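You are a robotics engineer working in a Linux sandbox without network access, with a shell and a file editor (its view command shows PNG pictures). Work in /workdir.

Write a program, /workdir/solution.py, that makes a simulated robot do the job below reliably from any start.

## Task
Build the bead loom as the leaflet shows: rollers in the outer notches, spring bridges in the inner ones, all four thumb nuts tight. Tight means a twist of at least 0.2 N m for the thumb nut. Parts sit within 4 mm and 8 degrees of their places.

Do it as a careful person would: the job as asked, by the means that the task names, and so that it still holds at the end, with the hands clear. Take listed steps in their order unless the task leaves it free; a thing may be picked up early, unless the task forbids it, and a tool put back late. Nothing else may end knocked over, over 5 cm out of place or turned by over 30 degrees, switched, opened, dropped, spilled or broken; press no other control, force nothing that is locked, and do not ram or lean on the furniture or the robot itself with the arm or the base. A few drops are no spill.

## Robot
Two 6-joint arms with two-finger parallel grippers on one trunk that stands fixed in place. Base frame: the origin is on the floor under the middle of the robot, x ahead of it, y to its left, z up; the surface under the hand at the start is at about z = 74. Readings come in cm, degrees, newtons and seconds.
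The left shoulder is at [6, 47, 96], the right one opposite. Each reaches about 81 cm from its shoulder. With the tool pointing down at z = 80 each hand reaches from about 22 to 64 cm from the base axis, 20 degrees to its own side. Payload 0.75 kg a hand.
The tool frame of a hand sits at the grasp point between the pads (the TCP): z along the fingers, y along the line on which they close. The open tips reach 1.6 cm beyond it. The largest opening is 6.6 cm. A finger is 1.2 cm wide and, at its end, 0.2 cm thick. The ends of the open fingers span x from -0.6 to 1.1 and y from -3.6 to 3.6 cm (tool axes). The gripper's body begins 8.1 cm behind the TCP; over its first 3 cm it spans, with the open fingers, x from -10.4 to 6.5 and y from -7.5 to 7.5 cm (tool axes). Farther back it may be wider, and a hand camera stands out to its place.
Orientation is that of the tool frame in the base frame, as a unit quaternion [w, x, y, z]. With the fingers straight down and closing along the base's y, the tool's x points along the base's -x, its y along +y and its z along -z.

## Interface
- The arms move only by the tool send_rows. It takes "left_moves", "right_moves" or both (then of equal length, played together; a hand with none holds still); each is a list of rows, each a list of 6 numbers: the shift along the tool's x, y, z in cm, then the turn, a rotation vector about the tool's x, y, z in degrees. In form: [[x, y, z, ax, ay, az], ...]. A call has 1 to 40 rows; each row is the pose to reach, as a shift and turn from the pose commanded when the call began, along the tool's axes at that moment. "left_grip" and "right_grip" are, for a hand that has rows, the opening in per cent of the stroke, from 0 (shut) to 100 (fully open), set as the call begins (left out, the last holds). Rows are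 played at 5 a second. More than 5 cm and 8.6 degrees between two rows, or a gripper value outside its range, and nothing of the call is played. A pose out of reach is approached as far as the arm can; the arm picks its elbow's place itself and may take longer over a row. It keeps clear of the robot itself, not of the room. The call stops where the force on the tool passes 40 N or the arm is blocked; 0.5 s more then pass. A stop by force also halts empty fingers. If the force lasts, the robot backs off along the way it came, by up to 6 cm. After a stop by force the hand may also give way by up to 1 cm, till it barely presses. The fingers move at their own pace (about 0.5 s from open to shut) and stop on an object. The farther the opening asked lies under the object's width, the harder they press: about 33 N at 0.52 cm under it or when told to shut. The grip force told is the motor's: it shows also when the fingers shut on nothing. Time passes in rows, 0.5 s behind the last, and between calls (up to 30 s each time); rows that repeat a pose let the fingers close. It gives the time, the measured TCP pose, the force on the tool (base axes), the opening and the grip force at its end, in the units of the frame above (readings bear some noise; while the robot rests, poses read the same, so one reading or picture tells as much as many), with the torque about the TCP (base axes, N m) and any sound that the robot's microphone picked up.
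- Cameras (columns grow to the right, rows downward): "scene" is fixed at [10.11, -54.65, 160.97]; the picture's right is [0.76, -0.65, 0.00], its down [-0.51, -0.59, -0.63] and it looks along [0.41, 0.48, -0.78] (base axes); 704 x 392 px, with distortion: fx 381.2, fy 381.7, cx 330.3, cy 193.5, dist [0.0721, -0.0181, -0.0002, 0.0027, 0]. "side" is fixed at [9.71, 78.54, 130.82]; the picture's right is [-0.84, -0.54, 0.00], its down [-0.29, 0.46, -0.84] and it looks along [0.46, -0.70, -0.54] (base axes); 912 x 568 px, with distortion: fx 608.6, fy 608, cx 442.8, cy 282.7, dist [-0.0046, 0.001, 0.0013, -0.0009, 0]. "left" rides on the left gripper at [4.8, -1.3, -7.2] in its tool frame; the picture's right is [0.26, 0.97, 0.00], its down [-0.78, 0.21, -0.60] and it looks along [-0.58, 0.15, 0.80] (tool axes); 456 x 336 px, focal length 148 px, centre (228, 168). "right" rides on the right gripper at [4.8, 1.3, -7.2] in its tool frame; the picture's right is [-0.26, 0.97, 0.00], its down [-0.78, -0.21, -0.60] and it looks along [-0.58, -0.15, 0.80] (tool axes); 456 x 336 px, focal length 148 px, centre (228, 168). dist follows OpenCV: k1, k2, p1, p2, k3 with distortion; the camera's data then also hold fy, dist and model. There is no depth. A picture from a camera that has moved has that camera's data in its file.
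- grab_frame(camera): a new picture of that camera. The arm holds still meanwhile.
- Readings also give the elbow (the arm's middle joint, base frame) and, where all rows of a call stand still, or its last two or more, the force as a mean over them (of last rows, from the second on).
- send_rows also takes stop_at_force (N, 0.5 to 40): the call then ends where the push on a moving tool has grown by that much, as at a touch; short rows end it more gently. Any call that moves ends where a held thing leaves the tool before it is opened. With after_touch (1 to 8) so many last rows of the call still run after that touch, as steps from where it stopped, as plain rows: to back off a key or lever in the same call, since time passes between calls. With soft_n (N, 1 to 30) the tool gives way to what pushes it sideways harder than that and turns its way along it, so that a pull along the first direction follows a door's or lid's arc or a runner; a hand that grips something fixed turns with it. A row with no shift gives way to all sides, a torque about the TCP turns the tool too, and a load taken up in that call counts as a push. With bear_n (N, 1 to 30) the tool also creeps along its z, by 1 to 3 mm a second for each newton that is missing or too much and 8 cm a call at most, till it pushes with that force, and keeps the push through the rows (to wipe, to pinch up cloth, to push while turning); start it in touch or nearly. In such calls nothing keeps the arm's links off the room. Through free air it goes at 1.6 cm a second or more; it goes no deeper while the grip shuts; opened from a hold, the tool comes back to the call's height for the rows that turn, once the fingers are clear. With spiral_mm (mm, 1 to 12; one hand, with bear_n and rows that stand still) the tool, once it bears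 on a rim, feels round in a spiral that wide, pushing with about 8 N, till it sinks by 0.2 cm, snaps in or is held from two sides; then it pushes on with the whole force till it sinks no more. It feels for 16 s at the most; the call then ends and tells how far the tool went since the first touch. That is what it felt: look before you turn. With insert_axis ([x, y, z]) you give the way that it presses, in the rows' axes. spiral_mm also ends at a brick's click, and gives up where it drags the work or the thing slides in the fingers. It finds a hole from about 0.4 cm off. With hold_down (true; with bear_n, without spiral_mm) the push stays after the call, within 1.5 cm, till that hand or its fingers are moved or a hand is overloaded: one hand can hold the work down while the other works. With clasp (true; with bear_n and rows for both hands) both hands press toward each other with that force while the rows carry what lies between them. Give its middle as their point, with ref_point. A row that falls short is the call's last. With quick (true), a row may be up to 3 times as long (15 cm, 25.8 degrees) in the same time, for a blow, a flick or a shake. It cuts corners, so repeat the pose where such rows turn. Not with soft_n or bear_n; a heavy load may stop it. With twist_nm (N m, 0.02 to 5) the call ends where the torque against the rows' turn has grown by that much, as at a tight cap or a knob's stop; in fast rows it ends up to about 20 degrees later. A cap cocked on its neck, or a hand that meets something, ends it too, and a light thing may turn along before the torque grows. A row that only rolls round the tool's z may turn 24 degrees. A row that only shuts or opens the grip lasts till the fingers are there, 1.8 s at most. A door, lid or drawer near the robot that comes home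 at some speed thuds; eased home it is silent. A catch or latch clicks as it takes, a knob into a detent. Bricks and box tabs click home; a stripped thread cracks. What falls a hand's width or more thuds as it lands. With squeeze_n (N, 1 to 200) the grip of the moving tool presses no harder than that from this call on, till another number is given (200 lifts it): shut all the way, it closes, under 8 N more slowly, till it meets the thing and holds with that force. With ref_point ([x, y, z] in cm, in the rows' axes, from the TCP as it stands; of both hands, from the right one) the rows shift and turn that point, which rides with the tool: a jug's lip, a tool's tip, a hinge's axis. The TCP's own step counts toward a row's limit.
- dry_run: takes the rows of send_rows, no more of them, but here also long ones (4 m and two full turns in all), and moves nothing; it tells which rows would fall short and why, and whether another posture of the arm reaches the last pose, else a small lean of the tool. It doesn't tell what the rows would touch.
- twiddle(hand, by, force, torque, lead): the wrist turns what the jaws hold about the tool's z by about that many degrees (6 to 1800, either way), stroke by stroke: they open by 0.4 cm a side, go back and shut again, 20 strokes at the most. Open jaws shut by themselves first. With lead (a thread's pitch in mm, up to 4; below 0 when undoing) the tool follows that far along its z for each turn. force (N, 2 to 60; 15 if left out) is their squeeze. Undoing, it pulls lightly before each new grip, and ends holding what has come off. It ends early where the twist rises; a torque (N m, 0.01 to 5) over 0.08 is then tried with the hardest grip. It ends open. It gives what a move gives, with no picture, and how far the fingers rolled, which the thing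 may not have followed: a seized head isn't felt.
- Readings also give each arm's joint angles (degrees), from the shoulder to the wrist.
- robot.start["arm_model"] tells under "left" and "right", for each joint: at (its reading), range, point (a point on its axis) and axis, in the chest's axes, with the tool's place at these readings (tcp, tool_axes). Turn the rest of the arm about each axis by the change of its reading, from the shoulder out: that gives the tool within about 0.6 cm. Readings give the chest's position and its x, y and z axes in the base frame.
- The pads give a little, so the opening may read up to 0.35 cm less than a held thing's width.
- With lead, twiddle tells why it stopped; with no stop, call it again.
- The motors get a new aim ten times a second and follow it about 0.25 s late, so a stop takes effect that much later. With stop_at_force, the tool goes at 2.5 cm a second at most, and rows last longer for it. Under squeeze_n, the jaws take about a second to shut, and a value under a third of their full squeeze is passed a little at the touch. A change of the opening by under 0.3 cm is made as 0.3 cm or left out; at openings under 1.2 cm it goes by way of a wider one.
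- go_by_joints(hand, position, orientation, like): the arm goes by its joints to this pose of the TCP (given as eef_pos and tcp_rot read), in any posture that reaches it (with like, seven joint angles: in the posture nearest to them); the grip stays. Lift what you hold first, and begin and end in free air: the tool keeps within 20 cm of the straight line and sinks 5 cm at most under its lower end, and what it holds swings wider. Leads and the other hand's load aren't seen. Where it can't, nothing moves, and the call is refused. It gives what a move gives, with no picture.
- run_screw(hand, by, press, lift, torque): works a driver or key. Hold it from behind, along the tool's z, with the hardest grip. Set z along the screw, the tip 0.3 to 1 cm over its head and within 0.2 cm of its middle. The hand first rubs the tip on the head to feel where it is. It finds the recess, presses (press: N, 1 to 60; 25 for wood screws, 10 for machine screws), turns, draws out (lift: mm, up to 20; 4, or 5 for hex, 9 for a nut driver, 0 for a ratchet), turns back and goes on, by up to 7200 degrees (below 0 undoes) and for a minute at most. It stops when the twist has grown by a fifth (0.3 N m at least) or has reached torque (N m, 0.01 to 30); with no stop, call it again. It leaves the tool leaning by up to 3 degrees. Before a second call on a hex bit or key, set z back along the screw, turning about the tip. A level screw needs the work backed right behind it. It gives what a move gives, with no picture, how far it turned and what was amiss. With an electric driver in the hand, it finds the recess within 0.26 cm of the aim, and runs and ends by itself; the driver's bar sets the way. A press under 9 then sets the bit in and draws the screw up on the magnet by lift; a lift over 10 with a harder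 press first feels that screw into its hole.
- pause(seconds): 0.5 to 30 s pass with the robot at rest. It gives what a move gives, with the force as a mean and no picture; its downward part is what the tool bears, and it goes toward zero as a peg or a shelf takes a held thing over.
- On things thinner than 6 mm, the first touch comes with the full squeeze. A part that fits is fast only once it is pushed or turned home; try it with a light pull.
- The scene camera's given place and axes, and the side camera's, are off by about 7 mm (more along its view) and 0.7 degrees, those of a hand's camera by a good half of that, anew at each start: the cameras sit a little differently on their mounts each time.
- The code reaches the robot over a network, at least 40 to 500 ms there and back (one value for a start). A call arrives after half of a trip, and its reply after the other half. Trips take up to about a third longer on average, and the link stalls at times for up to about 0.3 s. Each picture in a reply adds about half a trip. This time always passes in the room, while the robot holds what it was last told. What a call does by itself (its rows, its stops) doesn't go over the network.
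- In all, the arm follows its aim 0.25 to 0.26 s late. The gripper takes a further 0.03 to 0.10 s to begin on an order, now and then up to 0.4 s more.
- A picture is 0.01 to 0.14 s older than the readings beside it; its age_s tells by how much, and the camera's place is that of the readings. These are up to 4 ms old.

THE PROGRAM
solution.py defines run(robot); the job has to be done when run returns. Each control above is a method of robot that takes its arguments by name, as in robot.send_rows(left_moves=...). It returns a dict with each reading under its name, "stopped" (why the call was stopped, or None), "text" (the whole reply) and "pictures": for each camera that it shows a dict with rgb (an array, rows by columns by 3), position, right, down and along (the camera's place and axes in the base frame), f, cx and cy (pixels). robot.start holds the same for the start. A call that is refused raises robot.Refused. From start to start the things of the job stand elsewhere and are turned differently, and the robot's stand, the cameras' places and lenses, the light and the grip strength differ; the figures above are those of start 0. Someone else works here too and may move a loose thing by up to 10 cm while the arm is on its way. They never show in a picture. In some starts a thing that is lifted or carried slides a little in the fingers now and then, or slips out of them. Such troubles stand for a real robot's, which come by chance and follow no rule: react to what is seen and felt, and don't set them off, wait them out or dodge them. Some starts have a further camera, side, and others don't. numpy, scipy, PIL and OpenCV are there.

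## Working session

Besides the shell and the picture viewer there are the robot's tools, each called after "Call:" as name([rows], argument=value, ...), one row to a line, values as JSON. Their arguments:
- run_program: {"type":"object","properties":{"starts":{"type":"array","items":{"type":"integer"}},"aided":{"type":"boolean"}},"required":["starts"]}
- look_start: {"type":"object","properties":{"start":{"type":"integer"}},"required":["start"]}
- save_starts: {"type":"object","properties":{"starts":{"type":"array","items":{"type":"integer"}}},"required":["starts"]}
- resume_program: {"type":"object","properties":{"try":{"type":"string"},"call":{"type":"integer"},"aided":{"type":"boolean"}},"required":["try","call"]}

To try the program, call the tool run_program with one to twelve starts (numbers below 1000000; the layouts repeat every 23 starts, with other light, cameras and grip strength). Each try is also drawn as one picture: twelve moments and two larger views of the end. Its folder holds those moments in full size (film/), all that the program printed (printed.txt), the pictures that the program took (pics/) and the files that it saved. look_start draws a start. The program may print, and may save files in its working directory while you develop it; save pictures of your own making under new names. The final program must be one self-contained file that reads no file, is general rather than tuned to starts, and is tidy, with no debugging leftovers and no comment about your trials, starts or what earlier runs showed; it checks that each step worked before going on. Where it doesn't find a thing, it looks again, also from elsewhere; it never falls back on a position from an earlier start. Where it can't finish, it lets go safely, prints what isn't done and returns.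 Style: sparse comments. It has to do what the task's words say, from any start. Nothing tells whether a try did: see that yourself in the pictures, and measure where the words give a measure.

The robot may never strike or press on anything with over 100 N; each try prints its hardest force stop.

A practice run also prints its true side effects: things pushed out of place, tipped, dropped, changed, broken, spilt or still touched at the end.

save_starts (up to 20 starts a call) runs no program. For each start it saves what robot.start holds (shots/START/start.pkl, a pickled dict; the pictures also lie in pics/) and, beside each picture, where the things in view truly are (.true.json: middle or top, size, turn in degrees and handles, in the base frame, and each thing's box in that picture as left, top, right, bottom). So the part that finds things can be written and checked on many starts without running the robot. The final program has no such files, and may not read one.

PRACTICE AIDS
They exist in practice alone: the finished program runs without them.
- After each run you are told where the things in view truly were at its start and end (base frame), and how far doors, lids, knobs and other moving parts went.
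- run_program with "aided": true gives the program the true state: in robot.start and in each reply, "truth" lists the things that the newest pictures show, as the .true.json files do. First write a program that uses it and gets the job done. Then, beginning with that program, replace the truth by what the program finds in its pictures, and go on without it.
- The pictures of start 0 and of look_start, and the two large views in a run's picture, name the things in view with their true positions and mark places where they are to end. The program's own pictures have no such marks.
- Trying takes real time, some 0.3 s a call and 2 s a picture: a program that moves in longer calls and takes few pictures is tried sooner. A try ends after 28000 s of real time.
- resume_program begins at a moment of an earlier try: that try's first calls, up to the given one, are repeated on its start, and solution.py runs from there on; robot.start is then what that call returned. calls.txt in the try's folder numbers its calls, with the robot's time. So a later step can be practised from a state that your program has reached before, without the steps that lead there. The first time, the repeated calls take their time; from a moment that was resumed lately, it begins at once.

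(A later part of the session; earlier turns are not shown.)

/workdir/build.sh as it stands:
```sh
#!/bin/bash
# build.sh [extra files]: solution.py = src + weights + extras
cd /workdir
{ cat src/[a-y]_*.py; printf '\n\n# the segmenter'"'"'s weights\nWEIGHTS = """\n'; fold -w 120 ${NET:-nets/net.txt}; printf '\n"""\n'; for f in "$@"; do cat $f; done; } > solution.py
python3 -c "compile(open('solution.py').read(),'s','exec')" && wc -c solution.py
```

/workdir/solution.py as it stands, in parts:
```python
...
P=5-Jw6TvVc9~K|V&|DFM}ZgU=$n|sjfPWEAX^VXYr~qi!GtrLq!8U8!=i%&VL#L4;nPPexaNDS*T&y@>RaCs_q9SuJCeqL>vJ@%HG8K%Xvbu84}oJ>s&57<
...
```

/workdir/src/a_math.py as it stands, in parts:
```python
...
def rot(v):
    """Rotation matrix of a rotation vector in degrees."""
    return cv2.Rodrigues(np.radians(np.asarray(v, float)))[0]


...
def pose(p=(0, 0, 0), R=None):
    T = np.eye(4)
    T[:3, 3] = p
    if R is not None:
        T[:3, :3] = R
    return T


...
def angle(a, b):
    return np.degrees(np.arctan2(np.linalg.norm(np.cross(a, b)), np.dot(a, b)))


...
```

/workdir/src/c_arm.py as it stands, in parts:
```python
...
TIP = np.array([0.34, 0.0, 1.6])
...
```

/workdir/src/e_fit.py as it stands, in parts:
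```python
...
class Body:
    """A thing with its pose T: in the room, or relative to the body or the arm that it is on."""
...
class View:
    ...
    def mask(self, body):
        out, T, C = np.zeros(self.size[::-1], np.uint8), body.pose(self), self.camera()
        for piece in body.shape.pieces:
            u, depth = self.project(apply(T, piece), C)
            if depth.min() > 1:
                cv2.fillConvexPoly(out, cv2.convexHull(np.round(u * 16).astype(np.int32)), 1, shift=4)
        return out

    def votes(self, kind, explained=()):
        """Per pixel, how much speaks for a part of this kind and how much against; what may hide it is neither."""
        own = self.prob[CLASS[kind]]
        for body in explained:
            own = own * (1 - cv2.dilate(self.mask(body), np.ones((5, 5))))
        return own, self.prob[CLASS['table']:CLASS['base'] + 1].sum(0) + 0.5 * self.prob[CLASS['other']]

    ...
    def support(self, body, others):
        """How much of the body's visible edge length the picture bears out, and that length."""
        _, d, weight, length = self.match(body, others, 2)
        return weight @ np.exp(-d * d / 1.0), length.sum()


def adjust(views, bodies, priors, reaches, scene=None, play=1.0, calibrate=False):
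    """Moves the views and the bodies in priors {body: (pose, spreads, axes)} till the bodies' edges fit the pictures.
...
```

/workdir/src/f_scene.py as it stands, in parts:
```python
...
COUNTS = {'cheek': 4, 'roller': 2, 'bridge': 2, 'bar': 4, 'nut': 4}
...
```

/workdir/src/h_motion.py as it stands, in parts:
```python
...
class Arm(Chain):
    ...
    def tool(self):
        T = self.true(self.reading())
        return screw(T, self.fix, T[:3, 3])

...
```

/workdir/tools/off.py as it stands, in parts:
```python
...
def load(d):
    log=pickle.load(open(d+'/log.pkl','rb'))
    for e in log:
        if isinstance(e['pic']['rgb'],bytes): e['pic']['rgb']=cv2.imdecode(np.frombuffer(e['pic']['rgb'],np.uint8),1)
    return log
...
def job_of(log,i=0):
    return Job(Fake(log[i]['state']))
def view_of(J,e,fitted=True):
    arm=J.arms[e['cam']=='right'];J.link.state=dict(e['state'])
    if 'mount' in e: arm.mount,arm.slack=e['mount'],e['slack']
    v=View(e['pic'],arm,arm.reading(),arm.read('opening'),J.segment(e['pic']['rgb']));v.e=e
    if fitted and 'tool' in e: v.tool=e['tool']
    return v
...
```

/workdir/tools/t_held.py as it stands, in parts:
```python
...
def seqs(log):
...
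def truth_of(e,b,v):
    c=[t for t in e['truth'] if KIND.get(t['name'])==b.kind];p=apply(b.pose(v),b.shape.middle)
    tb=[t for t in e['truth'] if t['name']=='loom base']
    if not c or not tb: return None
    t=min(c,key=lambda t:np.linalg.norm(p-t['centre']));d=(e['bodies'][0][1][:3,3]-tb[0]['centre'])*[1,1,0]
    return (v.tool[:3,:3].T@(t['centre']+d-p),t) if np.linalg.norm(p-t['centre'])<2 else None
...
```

View /workdir/runs/014_start1/film.png

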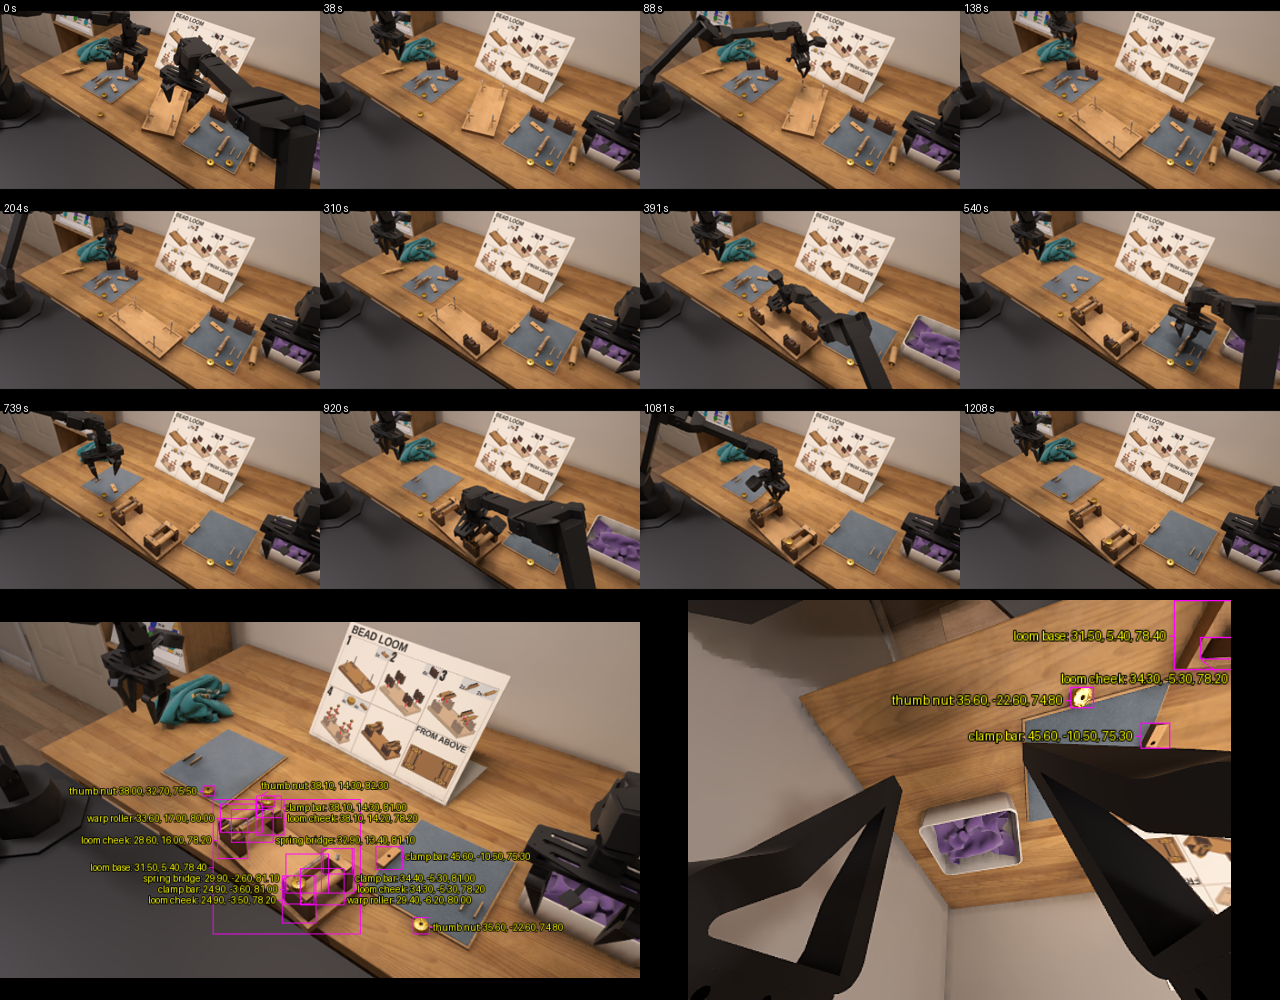

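```bash
cd /workdir
grep -v "checkpoint" runs/013_start5/dev.txt | sed -n 1,75p | cut -c1-200; cat tools/t_held.py; cat tools/tr.py
```

```text
[40 73s] survey 16 base [ 43.9   -2.07 -16.14] stretch 68.3 front 25.0 [[43.5, -2.1, 164.0]] [ 1.3  0.1 -0.3 -2.9  0.3  2.8] [ 0.3 -0.   0.1 -0.2 -2.2 -0.6]
[51 109s]   > send_rows {} | stopped in row 20 (right hand): the held thing left the tool; the commanded pose is now the measured one
[95 189s] survey 16 base [ 41.8   -0.95 -51.77] stretch 62.3 front 25.0 [[41.5, -1.1, 128.0]] [ 1.4  0.1 -0.3 -2.9  0.4  2.9] [ 0.4  0.  -0.1 -0.1 -2.1 -0.6]
[150 304s] survey 16 base [ 38.86   0.03 -87.64] stretch 54.2 front 25.0 [[38.5, 0.0, 92.0]] [ 1.4  0.2 -0.4 -2.9  0.5  3. ] [ 0.3  0.  -0.2 -0.1 -2.  -0.6]
[153 318s] inspect cheek [ 58.92 -31.32  77.34] up [ 0.01 -0.01  1.  ] moved [0.14 1.26] fix [-0.2   0.06 -0.06 -0.08 -0.14 -0.05]
[153 318s] take right cheek tilt 1 cost 0.0 w 1.8 q [ 17. -27.  47.  -1.  69.  26.]
[162 329s]   held [-0.06 -0.   -0.09 -1.06  0.2   0.07] support [107. 151.] open 1.73
[164 335s]   held [ 0.01  0.01 -0.02  0.16 -0.16 -0.25] support [ 98. 139.] open 1.73
[166 338s]   held [-0.02 -0.   -0.02  0.08  0.95  0.38] support [105. 146.] open 1.73
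[170 344s]     misfit [ 0.07 -0.06  6.74 -0.18 -0.08  0.06] F [1.0, 1.4, 0.1]
[172 348s]     misfit [ 0.   -0.02  0.13 -0.03  0.08  0.15] F [0.7, -0.4, 6.8]
[174 349s]   held [ 0.03  0.   -0.03 -0.1   0.79  0.41] support [122. 177.] open 1.73
[174 349s]     misfit [ 0.04 -0.08  0.03  0.35 -0.68 -0.25] F [-1.4, -1.8, 6.9]
[178 354s] SEATED cheek [10.  -4.8] truth (array([ 0.04,  0.05, -0.05]), 0.0, 0)
[182 365s] inspect cheek [57.91 23.83 77.5 ] up [0.01 0.02 1.  ] moved [0.1  0.83] fix [-0.19 -0.19 -0.05 -0.1  -0.55  0.12]
[182 365s] take left cheek tilt 1 cost 0.0 w 1.8 q [-24. -24.  42.  -0.  71.  64.]
[189 374s]   held [-0.02  0.02  0.03  0.18  0.3   0.03] support [104. 154.] open 1.73
[191 380s]   held [-0.01  0.05  0.17 -2.59 -0.15  1.36] support [ 72. 108.] open 1.73
[193 383s]   held [ 0.01 -0.06 -0.04  0.51  0.08 -2.88] support [55. 93.] open 1.73
[198 389s]     misfit [ 0.02  0.04  7.16  0.23 -0.08  0.07] F [0.3, 0.3, 1.4]
[199 401s]   > send_rows {'bear_n': 6, 'spiral_mm': 4} | the left tool went since the first touch: [0.03, -0.05, -0.38] / stopped in row 2 (left hand): it sank and bears again, or is held from two sid
[200 401s]   held [ 0.06  0.09 -0.01 -0.76  0.35  1.33] support [ 80. 120.] open 1.73
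[200 401s]     misfit [ 0.01  0.11 -0.17  0.79  0.99 -0.73] F [-0.6, 0.5, 6.2]
[202 404s]     misfit [-0.11  0.06 -0.04  0.19 -0.31 -0.04] F [-1.5, 2.2, 3.7]
[204 405s]   held [-0.02  0.01  0.02 -0.1   0.2   0.13] support [ 85. 124.] open 1.73
[204 405s]     misfit [-0.02  0.08 -0.13 -0.03  0.21 -0.15] F [-4.9, 5.9, 5.0]
[208 410s] SEATED cheek [-10.   -4.8] truth (array([ 0.02, -0.05, -0.05]), 0.0, 0)
[213 424s] inspect cheek [ 67.37 -37.92  76.74] up [-0.01 -0.06  1.  ] moved [0.25 2.54] fix [-0.29  0.11  0.02 -0.12 -0.47 -0.12]
[213 424s] take right cheek tilt 11 cost 0.0 w 1.8 q [  11.  -17.   31.   -7.   67. -124.]
[220 433s]   held [ 0.02  0.01 -0.06 -0.83 -1.25  0.2 ] support [110. 160.] open 1.75
[222 439s]   held [-0.01 -0.01  0.01  0.17 -0.76 -0.21] support [119. 160.] open 1.75
[224 442s]   held [-0.1  -0.11  0.07  2.4   1.29  0.81] support [102. 153.] open 1.75
[228 447s]     misfit [-0.03  0.1   7.22  0.2   0.13 -0.04] F [-1.9, -3.3, 1.3]
[229 472s]   > send_rows {'bear_n': 6, 'spiral_mm': 4} | the right tool went since the first touch: [0.26, -0.54, -0.11]
[230 472s]   held [ 0.12 -0.01 -0.17  1.51 -1.06 -0.48] support [118. 172.] open 1.73
[230 472s]     misfit [ 0.4   0.09 -0.1   2.66  2.01  0.52] F [10.2, 9.7, 5.7]
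[232 475s]     misfit [ 0.52 -0.33 -0.11 -1.07 -1.19 -0.19] F [-2.4, -3.2, 9.2]
[234 477s]   held [ 0.03  0.06 -0.06  0.01 -1.58  0.45] support [100. 143.] open 1.75
[234 477s]     misfit [ 0.22 -0.05  0.22 -0.82  0.09 -0.21] F [1.6, 1.4, 10.3]
[238 482s] SEATED cheek [10.   4.8] truth (array([ 0.08, -0.08, -0.05]), 0.0, 0)
[242 492s] inspect cheek [70.22 35.93 76.74] up [0. 0. 1.] moved [0.06 0.81] fix [-0.15 -0.02  0.06  0.21 -0.    0.3 ]
[242 492s] take left cheek tilt 30 cost 0.0 w 1.8 q [ -2. -15.  31. -29.  59.  66.]
[248 500s]   held [-0.11  0.02 -0.22 -0.13  0.24 -0.03] support [ 86. 105.] open 1.73
[250 507s]   held [ 0.    0.01  0.06 -0.    0.1  -0.02] support [73. 93.] open 1.73
[252 509s]   held [ 0.02  0.    0.07 -0.12 -1.1   0.07] support [ 80. 109.] open 1.73
[254 513s]     misfit [ 0.09  0.07  7.14  0.06 -0.13  0.31] F [0.7, -0.4, 3.4]
[255 535s]   > send_rows {'bear_n': 6, 'spiral_mm': 4} | the left tool went since the first touch: [-0.46, 0.19, -0.15]
[256 535s]   held [-0.12 -0.   -0.26 -0.42 -0.74 -0.21] support [ 71. 101.] open 1.73
[256 535s]     misfit [ 0.08  0.07  0.06  0.56 -1.18  0.07] F [-3.4, 2.8, 10.3]
[258 538s]     misfit [-0.01  0.02  0.05 -0.17  0.3   0.58] F [-7.3, 5.6, 15.9]
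[260 539s]   held [-0.05 -0.02 -0.21  0.53  0.82  0.18] support [ 80. 105.] open 1.73
[260 539s]     misfit [-0.02  0.06  0.25 -0.48  1.   -0.12] F [-6.1, 6.1, 16.9]
[263 542s]   held [ 0.01  0.01 -0.07 -0.01  0.45 -0.12] support [ 75. 106.] open 1.73
[268 548s]     misfit [-0.08  0.04  0.34 -0.12 -0.04 -0.03] F [-3.8, 3.5, 5.2]
[269 562s]   > send_rows {'bear_n': 6, 'spiral_mm': 4} | the left tool went since the first touch: [-0.9, 0.76, -0.14]
[270 562s]    base False [0. 0.] support 26 144
[270 562s] TROUBLE the base is not where it was
[270 562s] set_down [56.5 33.5 74.8] [0. 0. 1.] tilt 30
[272 569s]    base True [0.63 1.2 ] support 53 165
[272 569s]   held [ 0.06  0.01  0.28 -0.53 -1.25 -0.26] support [ 94. 141.] open 1.73
[316 648s] survey 16 base [ 37.33   0.53 -83.39] stretch 54.2 front 25.0 [[37.2, 0.5, 96.0]] [ 1.2  0.2 -0.4 -2.9  0.7  2.8] [ 0.5  0.1 -0.2 -0.1 -1.8 -0.6]
[318 661s] inspect cheek [56.29 33.73 77.49] up [0.   0.01 1.  ] moved [0.07 0.43] fix [-0.23 -0.07 -0.17 -0.12 -0.29  0.11]
[318 661s] take left cheek tilt 0 cost 0.0 w 1.8 q [-15. -34.  61.   0.  62.  45.]
[324 668s]   held [-0.05  0.01  0.08  0.33 -0.03  0.4 ] support [137. 189.] open 1.73
[326 674s]   held [-0.01 -0.   -0.02  0.09 -0.16  0.03] support [60. 78.] open 1.73
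[328 676s]   held [-0.01  0.03  0.06 -0.56 -0.05 -0.01] support [46. 76.] open 1.73
[331 681s]     misfit [ 0.04  0.09  6.86 -0.07 -0.03 -0.05] F [-1.3, 0.6, 1.3]
[333 686s]     misfit [ 0.    0.14 -0.09  0.09 -0.07 -0.02] F [1.0, 0.2, 1.9]
[335 687s]   held [ 0.07  0.05 -0.01 -1.15  1.03 -0.19] support [ 56. 110.] open 1.73
[335 687s]     misfit [-0.03  0.09 -0.05  1.45  0.94  0.06] F [-0.9, 1.7, 2.0]
[339 691s] SEATED cheek [-10.    4.8] truth (array([ 0.04, -0.03, -0.05]), 0.0, 0)
[344 700s] inspect roller [ 44.97 -37.92  75.86] up [-0.01  0.    1.  ] moved [0.07 0.38] fix [ 0.01 -0.05 -0.09  0.11  0.48 -0.01]
[344 700s] take right roller tilt 0 cost 0.0 w 2.2 q [ 13. -49.  96.   0.  43.  12.]
[351 708s]   held [-0.08 -0.02  0.2   0.    0.88  0.15] support [ 95. 115.] open 2.04
[353 714s]   held [-0.02 -0.01  0.05  0.   -0.41  0.04] support [ 79. 107.] open 2.04
from off import *
from multiprocessing import Pool
cv2.setNumThreads(1)
def seqs(log):
    out=[];last=None
    for e in log:
        h=[(k,T) for k,T,s in e.get('bodies') or [] if s=='held']
        if h and e.get('truth'):
            if last!=(h[0][0],e['cam']): out.append([])
            out[-1].append((e,h[0][0],inv(e['tool'])@h[0][1]))
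        last=(h[0][0],e['cam']) if h else None
    return out
def truth_of(e,b,v):
    c=[t for t in e['truth'] if KIND.get(t['name'])==b.kind];p=apply(b.pose(v),b.shape.middle)
    tb=[t for t in e['truth'] if t['name']=='loom base']
    if not c or not tb: return None
    t=min(c,key=lambda t:np.linalg.norm(p-t['centre']));d=(e['bodies'][0][1][:3,3]-tb[0]['centre'])*[1,1,0]
    return (v.tool[:3,:3].T@(t['centre']+d-p),t) if np.linalg.norm(p-t['centre'])<2 else None
def job(d):
    log=load(d);J=job_of(log);out=[]
    for s in seqs(log):
        T1=None;txt=[]
        for e,k,T in s[:int(os.environ.get('N',4))]:
            v=view_of(J,e);b=Body(k,T if T1 is None else T1,v.arm);T0=b.T;pro,con=v.votes(k);sc=lambda b:((pro-con)[v.mask(b)>0].sum()/v.mask(b).sum(),v.support(b,[])[0]);s0=sc(b)
            J.refit_held(b,v);o=offset(T0,b.T,b.shape.middle);s1=sc(b)
            if T1 is None: T1=b.T
            r=truth_of(e,Body(k,T1,v.arm),v)
            if r: txt.append('%d err(%.2f %.2f) fit(%.2f %.2f %.1f) m%+.2f s%+d/%d tl %d/%.0f'%(e['n'],r[0][0],r[0][2],o[0],o[2],o[4],s1[0]-s0[0],s1[1]-s0[1],s0[1],r[1]['tilt'],angle((v.tool@T1)[:3,2],Z)))
        out.append(d[-3:]+' '+k[:3]+' '+' | '.join(txt))
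    return out
if __name__=='__main__':
    with Pool(2) as P: print('\n'.join(sum(P.map(job,sys.argv[1:],1),[])))
"""tr.py run a b kind: truth of the held/last part relative to the base and cheeks"""
from off import *
log=load('../runs/'+sys.argv[1])
for e in log:
    if int(sys.argv[2])<=e['n']<=int(sys.argv[3]) and e.get('truth'):
        B=e['bodies'][0][1];tr=e['truth'];b=[t for t in tr if t['name']=='loom base'][0];tip=e['tool'][:3,3];t=min([t for t in tr if KIND[t['name']]==sys.argv[4]],key=lambda t:np.linalg.norm(tip-t['centre']))
        ch=sorted([c for c in tr if c['name']=='loom cheek'],key=lambda c:np.linalg.norm(np.subtract(c['centre'],t['centre'])))[:2];rel=lambda c:B[:3,:3].T@(np.subtract(c['centre'],b['centre']))+[0,0,4.45]
        bel=[apply(inv(B),Body(k,T).centre()) for k,T,s in e['bodies'] if s=='held']
        print(e['n'],rel(t),'tilt',t['tilt'],'h %.1f'%np.diff(t['foot_top_z'])[0],'yaw',(t['yaw']-b['yaw']+45)%90-45,'cheeks',*[rel(c)[:2] for c in ch],'believed',*bel)
```

```bash
cd /workdir && cat tools/off.py && cat > tools/t_sticky.py <<'E'
from t_held import *
def refit(part,view,margin,prior=[0.4, 0.06, 0.4, 2, 8, 2]):
    pro, contra = view.votes(part.kind)
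    tries = [Body(part.kind, pose(TIP + [x, 0, z], rot(Y * pitch)) @ pose(-TIP) @ part.T, part.on)
             for x in (0, -0.4, 0.4) for z in (0, -0.4, 0.4) for pitch in (0, -12, 12)]
    tries.sort(key=lambda b: (contra - pro)[view.mask(b) > 0].sum())
    def score(b):
        f,l=view.support(b,[]);return f-.4*l,l
    s,l=score(part);results=[(s+margin*l,part.T)] if margin is not None else []
    for body in [Body(part.kind, part.T, part.on)] + tries[:2]:
        adjust([view], [body], {body: (part.T, prior, view.tool[:3, :3])},[6, 4, 3, 2, 2], play=0)
        results.append((score(body)[0], body.T))
    part.T = max(results, key=lambda r: r[0])[1]
M=[None,0.06,0.12,0.2,9]
def job(d):
    log=load(d);J=job_of(log);out=[]
    for s in seqs(log):
        B=None
        for i,(e,k,T) in enumerate(s[:6]):
            v=view_of(J,e)
            if B is None:
                b=Body(k,T,v.arm);refit(b,v,None);B=[Body(k,b.T,v.arm) for m in M]
            else:
                for b,m in zip(B,M): refit(b,v,m)
            row=[]
            for b in B:
                r=truth_of(e,b,v)
                if r is None: break
                a=angle(b.pose(v)[:3,2],Z);a=min(a,180-a);t=min(r[1]['tilt'],180-r[1]['tilt'])
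                row.append([np.linalg.norm(r[0]),abs(a-t) if k!='roller' else 0])
            else: out.append((k,i,row))
    return out
if __name__=='__main__':
    with Pool(2) as P: R=sum(P.map(job,sys.argv[1:],1),[])
    for k in COUNTS:
        A=np.array([r for kk,i,r in R if kk==k and i>0])
        if len(A): print(k,len(A),'pos',A[:,:,0].mean(0),'p90',np.percentile(A[:,:,0],90,0),'tilt',A[:,:,1].mean(0),'p90',np.percentile(A[:,:,1],90,0))
E
./build.sh && cd tools && time python3 t_sticky.py ../runs/013_start{1,5,15,21} ../runs/012_start{1,4,9,21}
```

```text
"""offline job from a run's log"""
import os; os.environ.setdefault('OPENBLAS_NUM_THREADS','1')
from lib import *
exec(compile(''.join(open(f).read() for f in sorted(glob.glob('/workdir/src/[h-y]_*.py'))),'h-y','exec'))
WEIGHTS=open(os.environ.get('NET','/workdir/nets/net.txt')).read()
def load(d):
    log=pickle.load(open(d+'/log.pkl','rb'))
    for e in log:
        if isinstance(e['pic']['rgb'],bytes): e['pic']['rgb']=cv2.imdecode(np.frombuffer(e['pic']['rgb'],np.uint8),1)
    return log
class Fake:
    def __init__(s,st): s.start=st
def job_of(log,i=0):
    return Job(Fake(log[i]['state']))
def view_of(J,e,fitted=True):
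    arm=J.arms[e['cam']=='right'];J.link.state=dict(e['state'])
    if 'mount' in e: arm.mount,arm.slack=e['mount'],e['slack']
    v=View(e['pic'],arm,arm.reading(),arm.read('opening'),J.segment(e['pic']['rgb']));v.e=e
    if fitted and 'tool' in e: v.tool=e['tool']
    return v
def bodies_of(e): return [Body(k,T) for k,T,_ in e['bodies']]
def scene_of(J,es):
    """the logged scene of these survey entries"""
    S=Scene.__new__(Scene);S.views=[view_of(J,e) for e in es];B=bodies_of(es[-1]);S.base,S.mats,S.parts=B[0],B[1:3],B[3:]
    for b,(k,T,st) in zip(B,es[-1]['bodies']):
        if st=='seat':
            b.on,b.T=S.base,inv(S.base.T)@T;min([s for s in J.seats if s.kind==k],key=lambda s:gap(s.T,b.T)[0]).part=b
    S.map_clutter();J.scene=S;return S
180101 solution.py
cheek 95 pos [0.18 0.17 0.17 0.17 0.18] p90 [0.29 0.28 0.27 0.27 0.27] tilt [0.83 0.53 0.48 0.53 0.82] p90 [1.94 1.02 1.01 1.15 1.76]
roller 39 pos [0.22 0.21 0.21 0.21 0.21] p90 [0.29 0.29 0.29 0.28 0.28] tilt [0. 0. 0. 0. 0.] p90 [0. 0. 0. 0. 0.]
bridge 35 pos [0.31 0.23 0.2  0.2  0.2 ] p90 [0.49 0.32 0.3  0.28 0.28] tilt [0.67 0.66 0.62 0.75 0.75] p90 [1.41 1.42 1.12 1.57 1.57]
bar 41 pos [0.24 0.22 0.22 0.23 0.26] p90 [0.32 0.31 0.31 0.31 0.36] tilt [2.12 2.05 2.13 2.25 2.6 ] p90 [1.7  1.75 1.51 1.58 6.35]
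nut 33 pos [0.59 0.62 0.6  0.58 0.59] p90 [1.4  1.4  1.29 1.14 1.18] tilt [2.65 2.45 2.42 2.48 2.42] p90 [4.72 3.92 4.42 4.45 5.  ]
real	0m34.382s
user	1m0.779s
sys	0m2.029s
```

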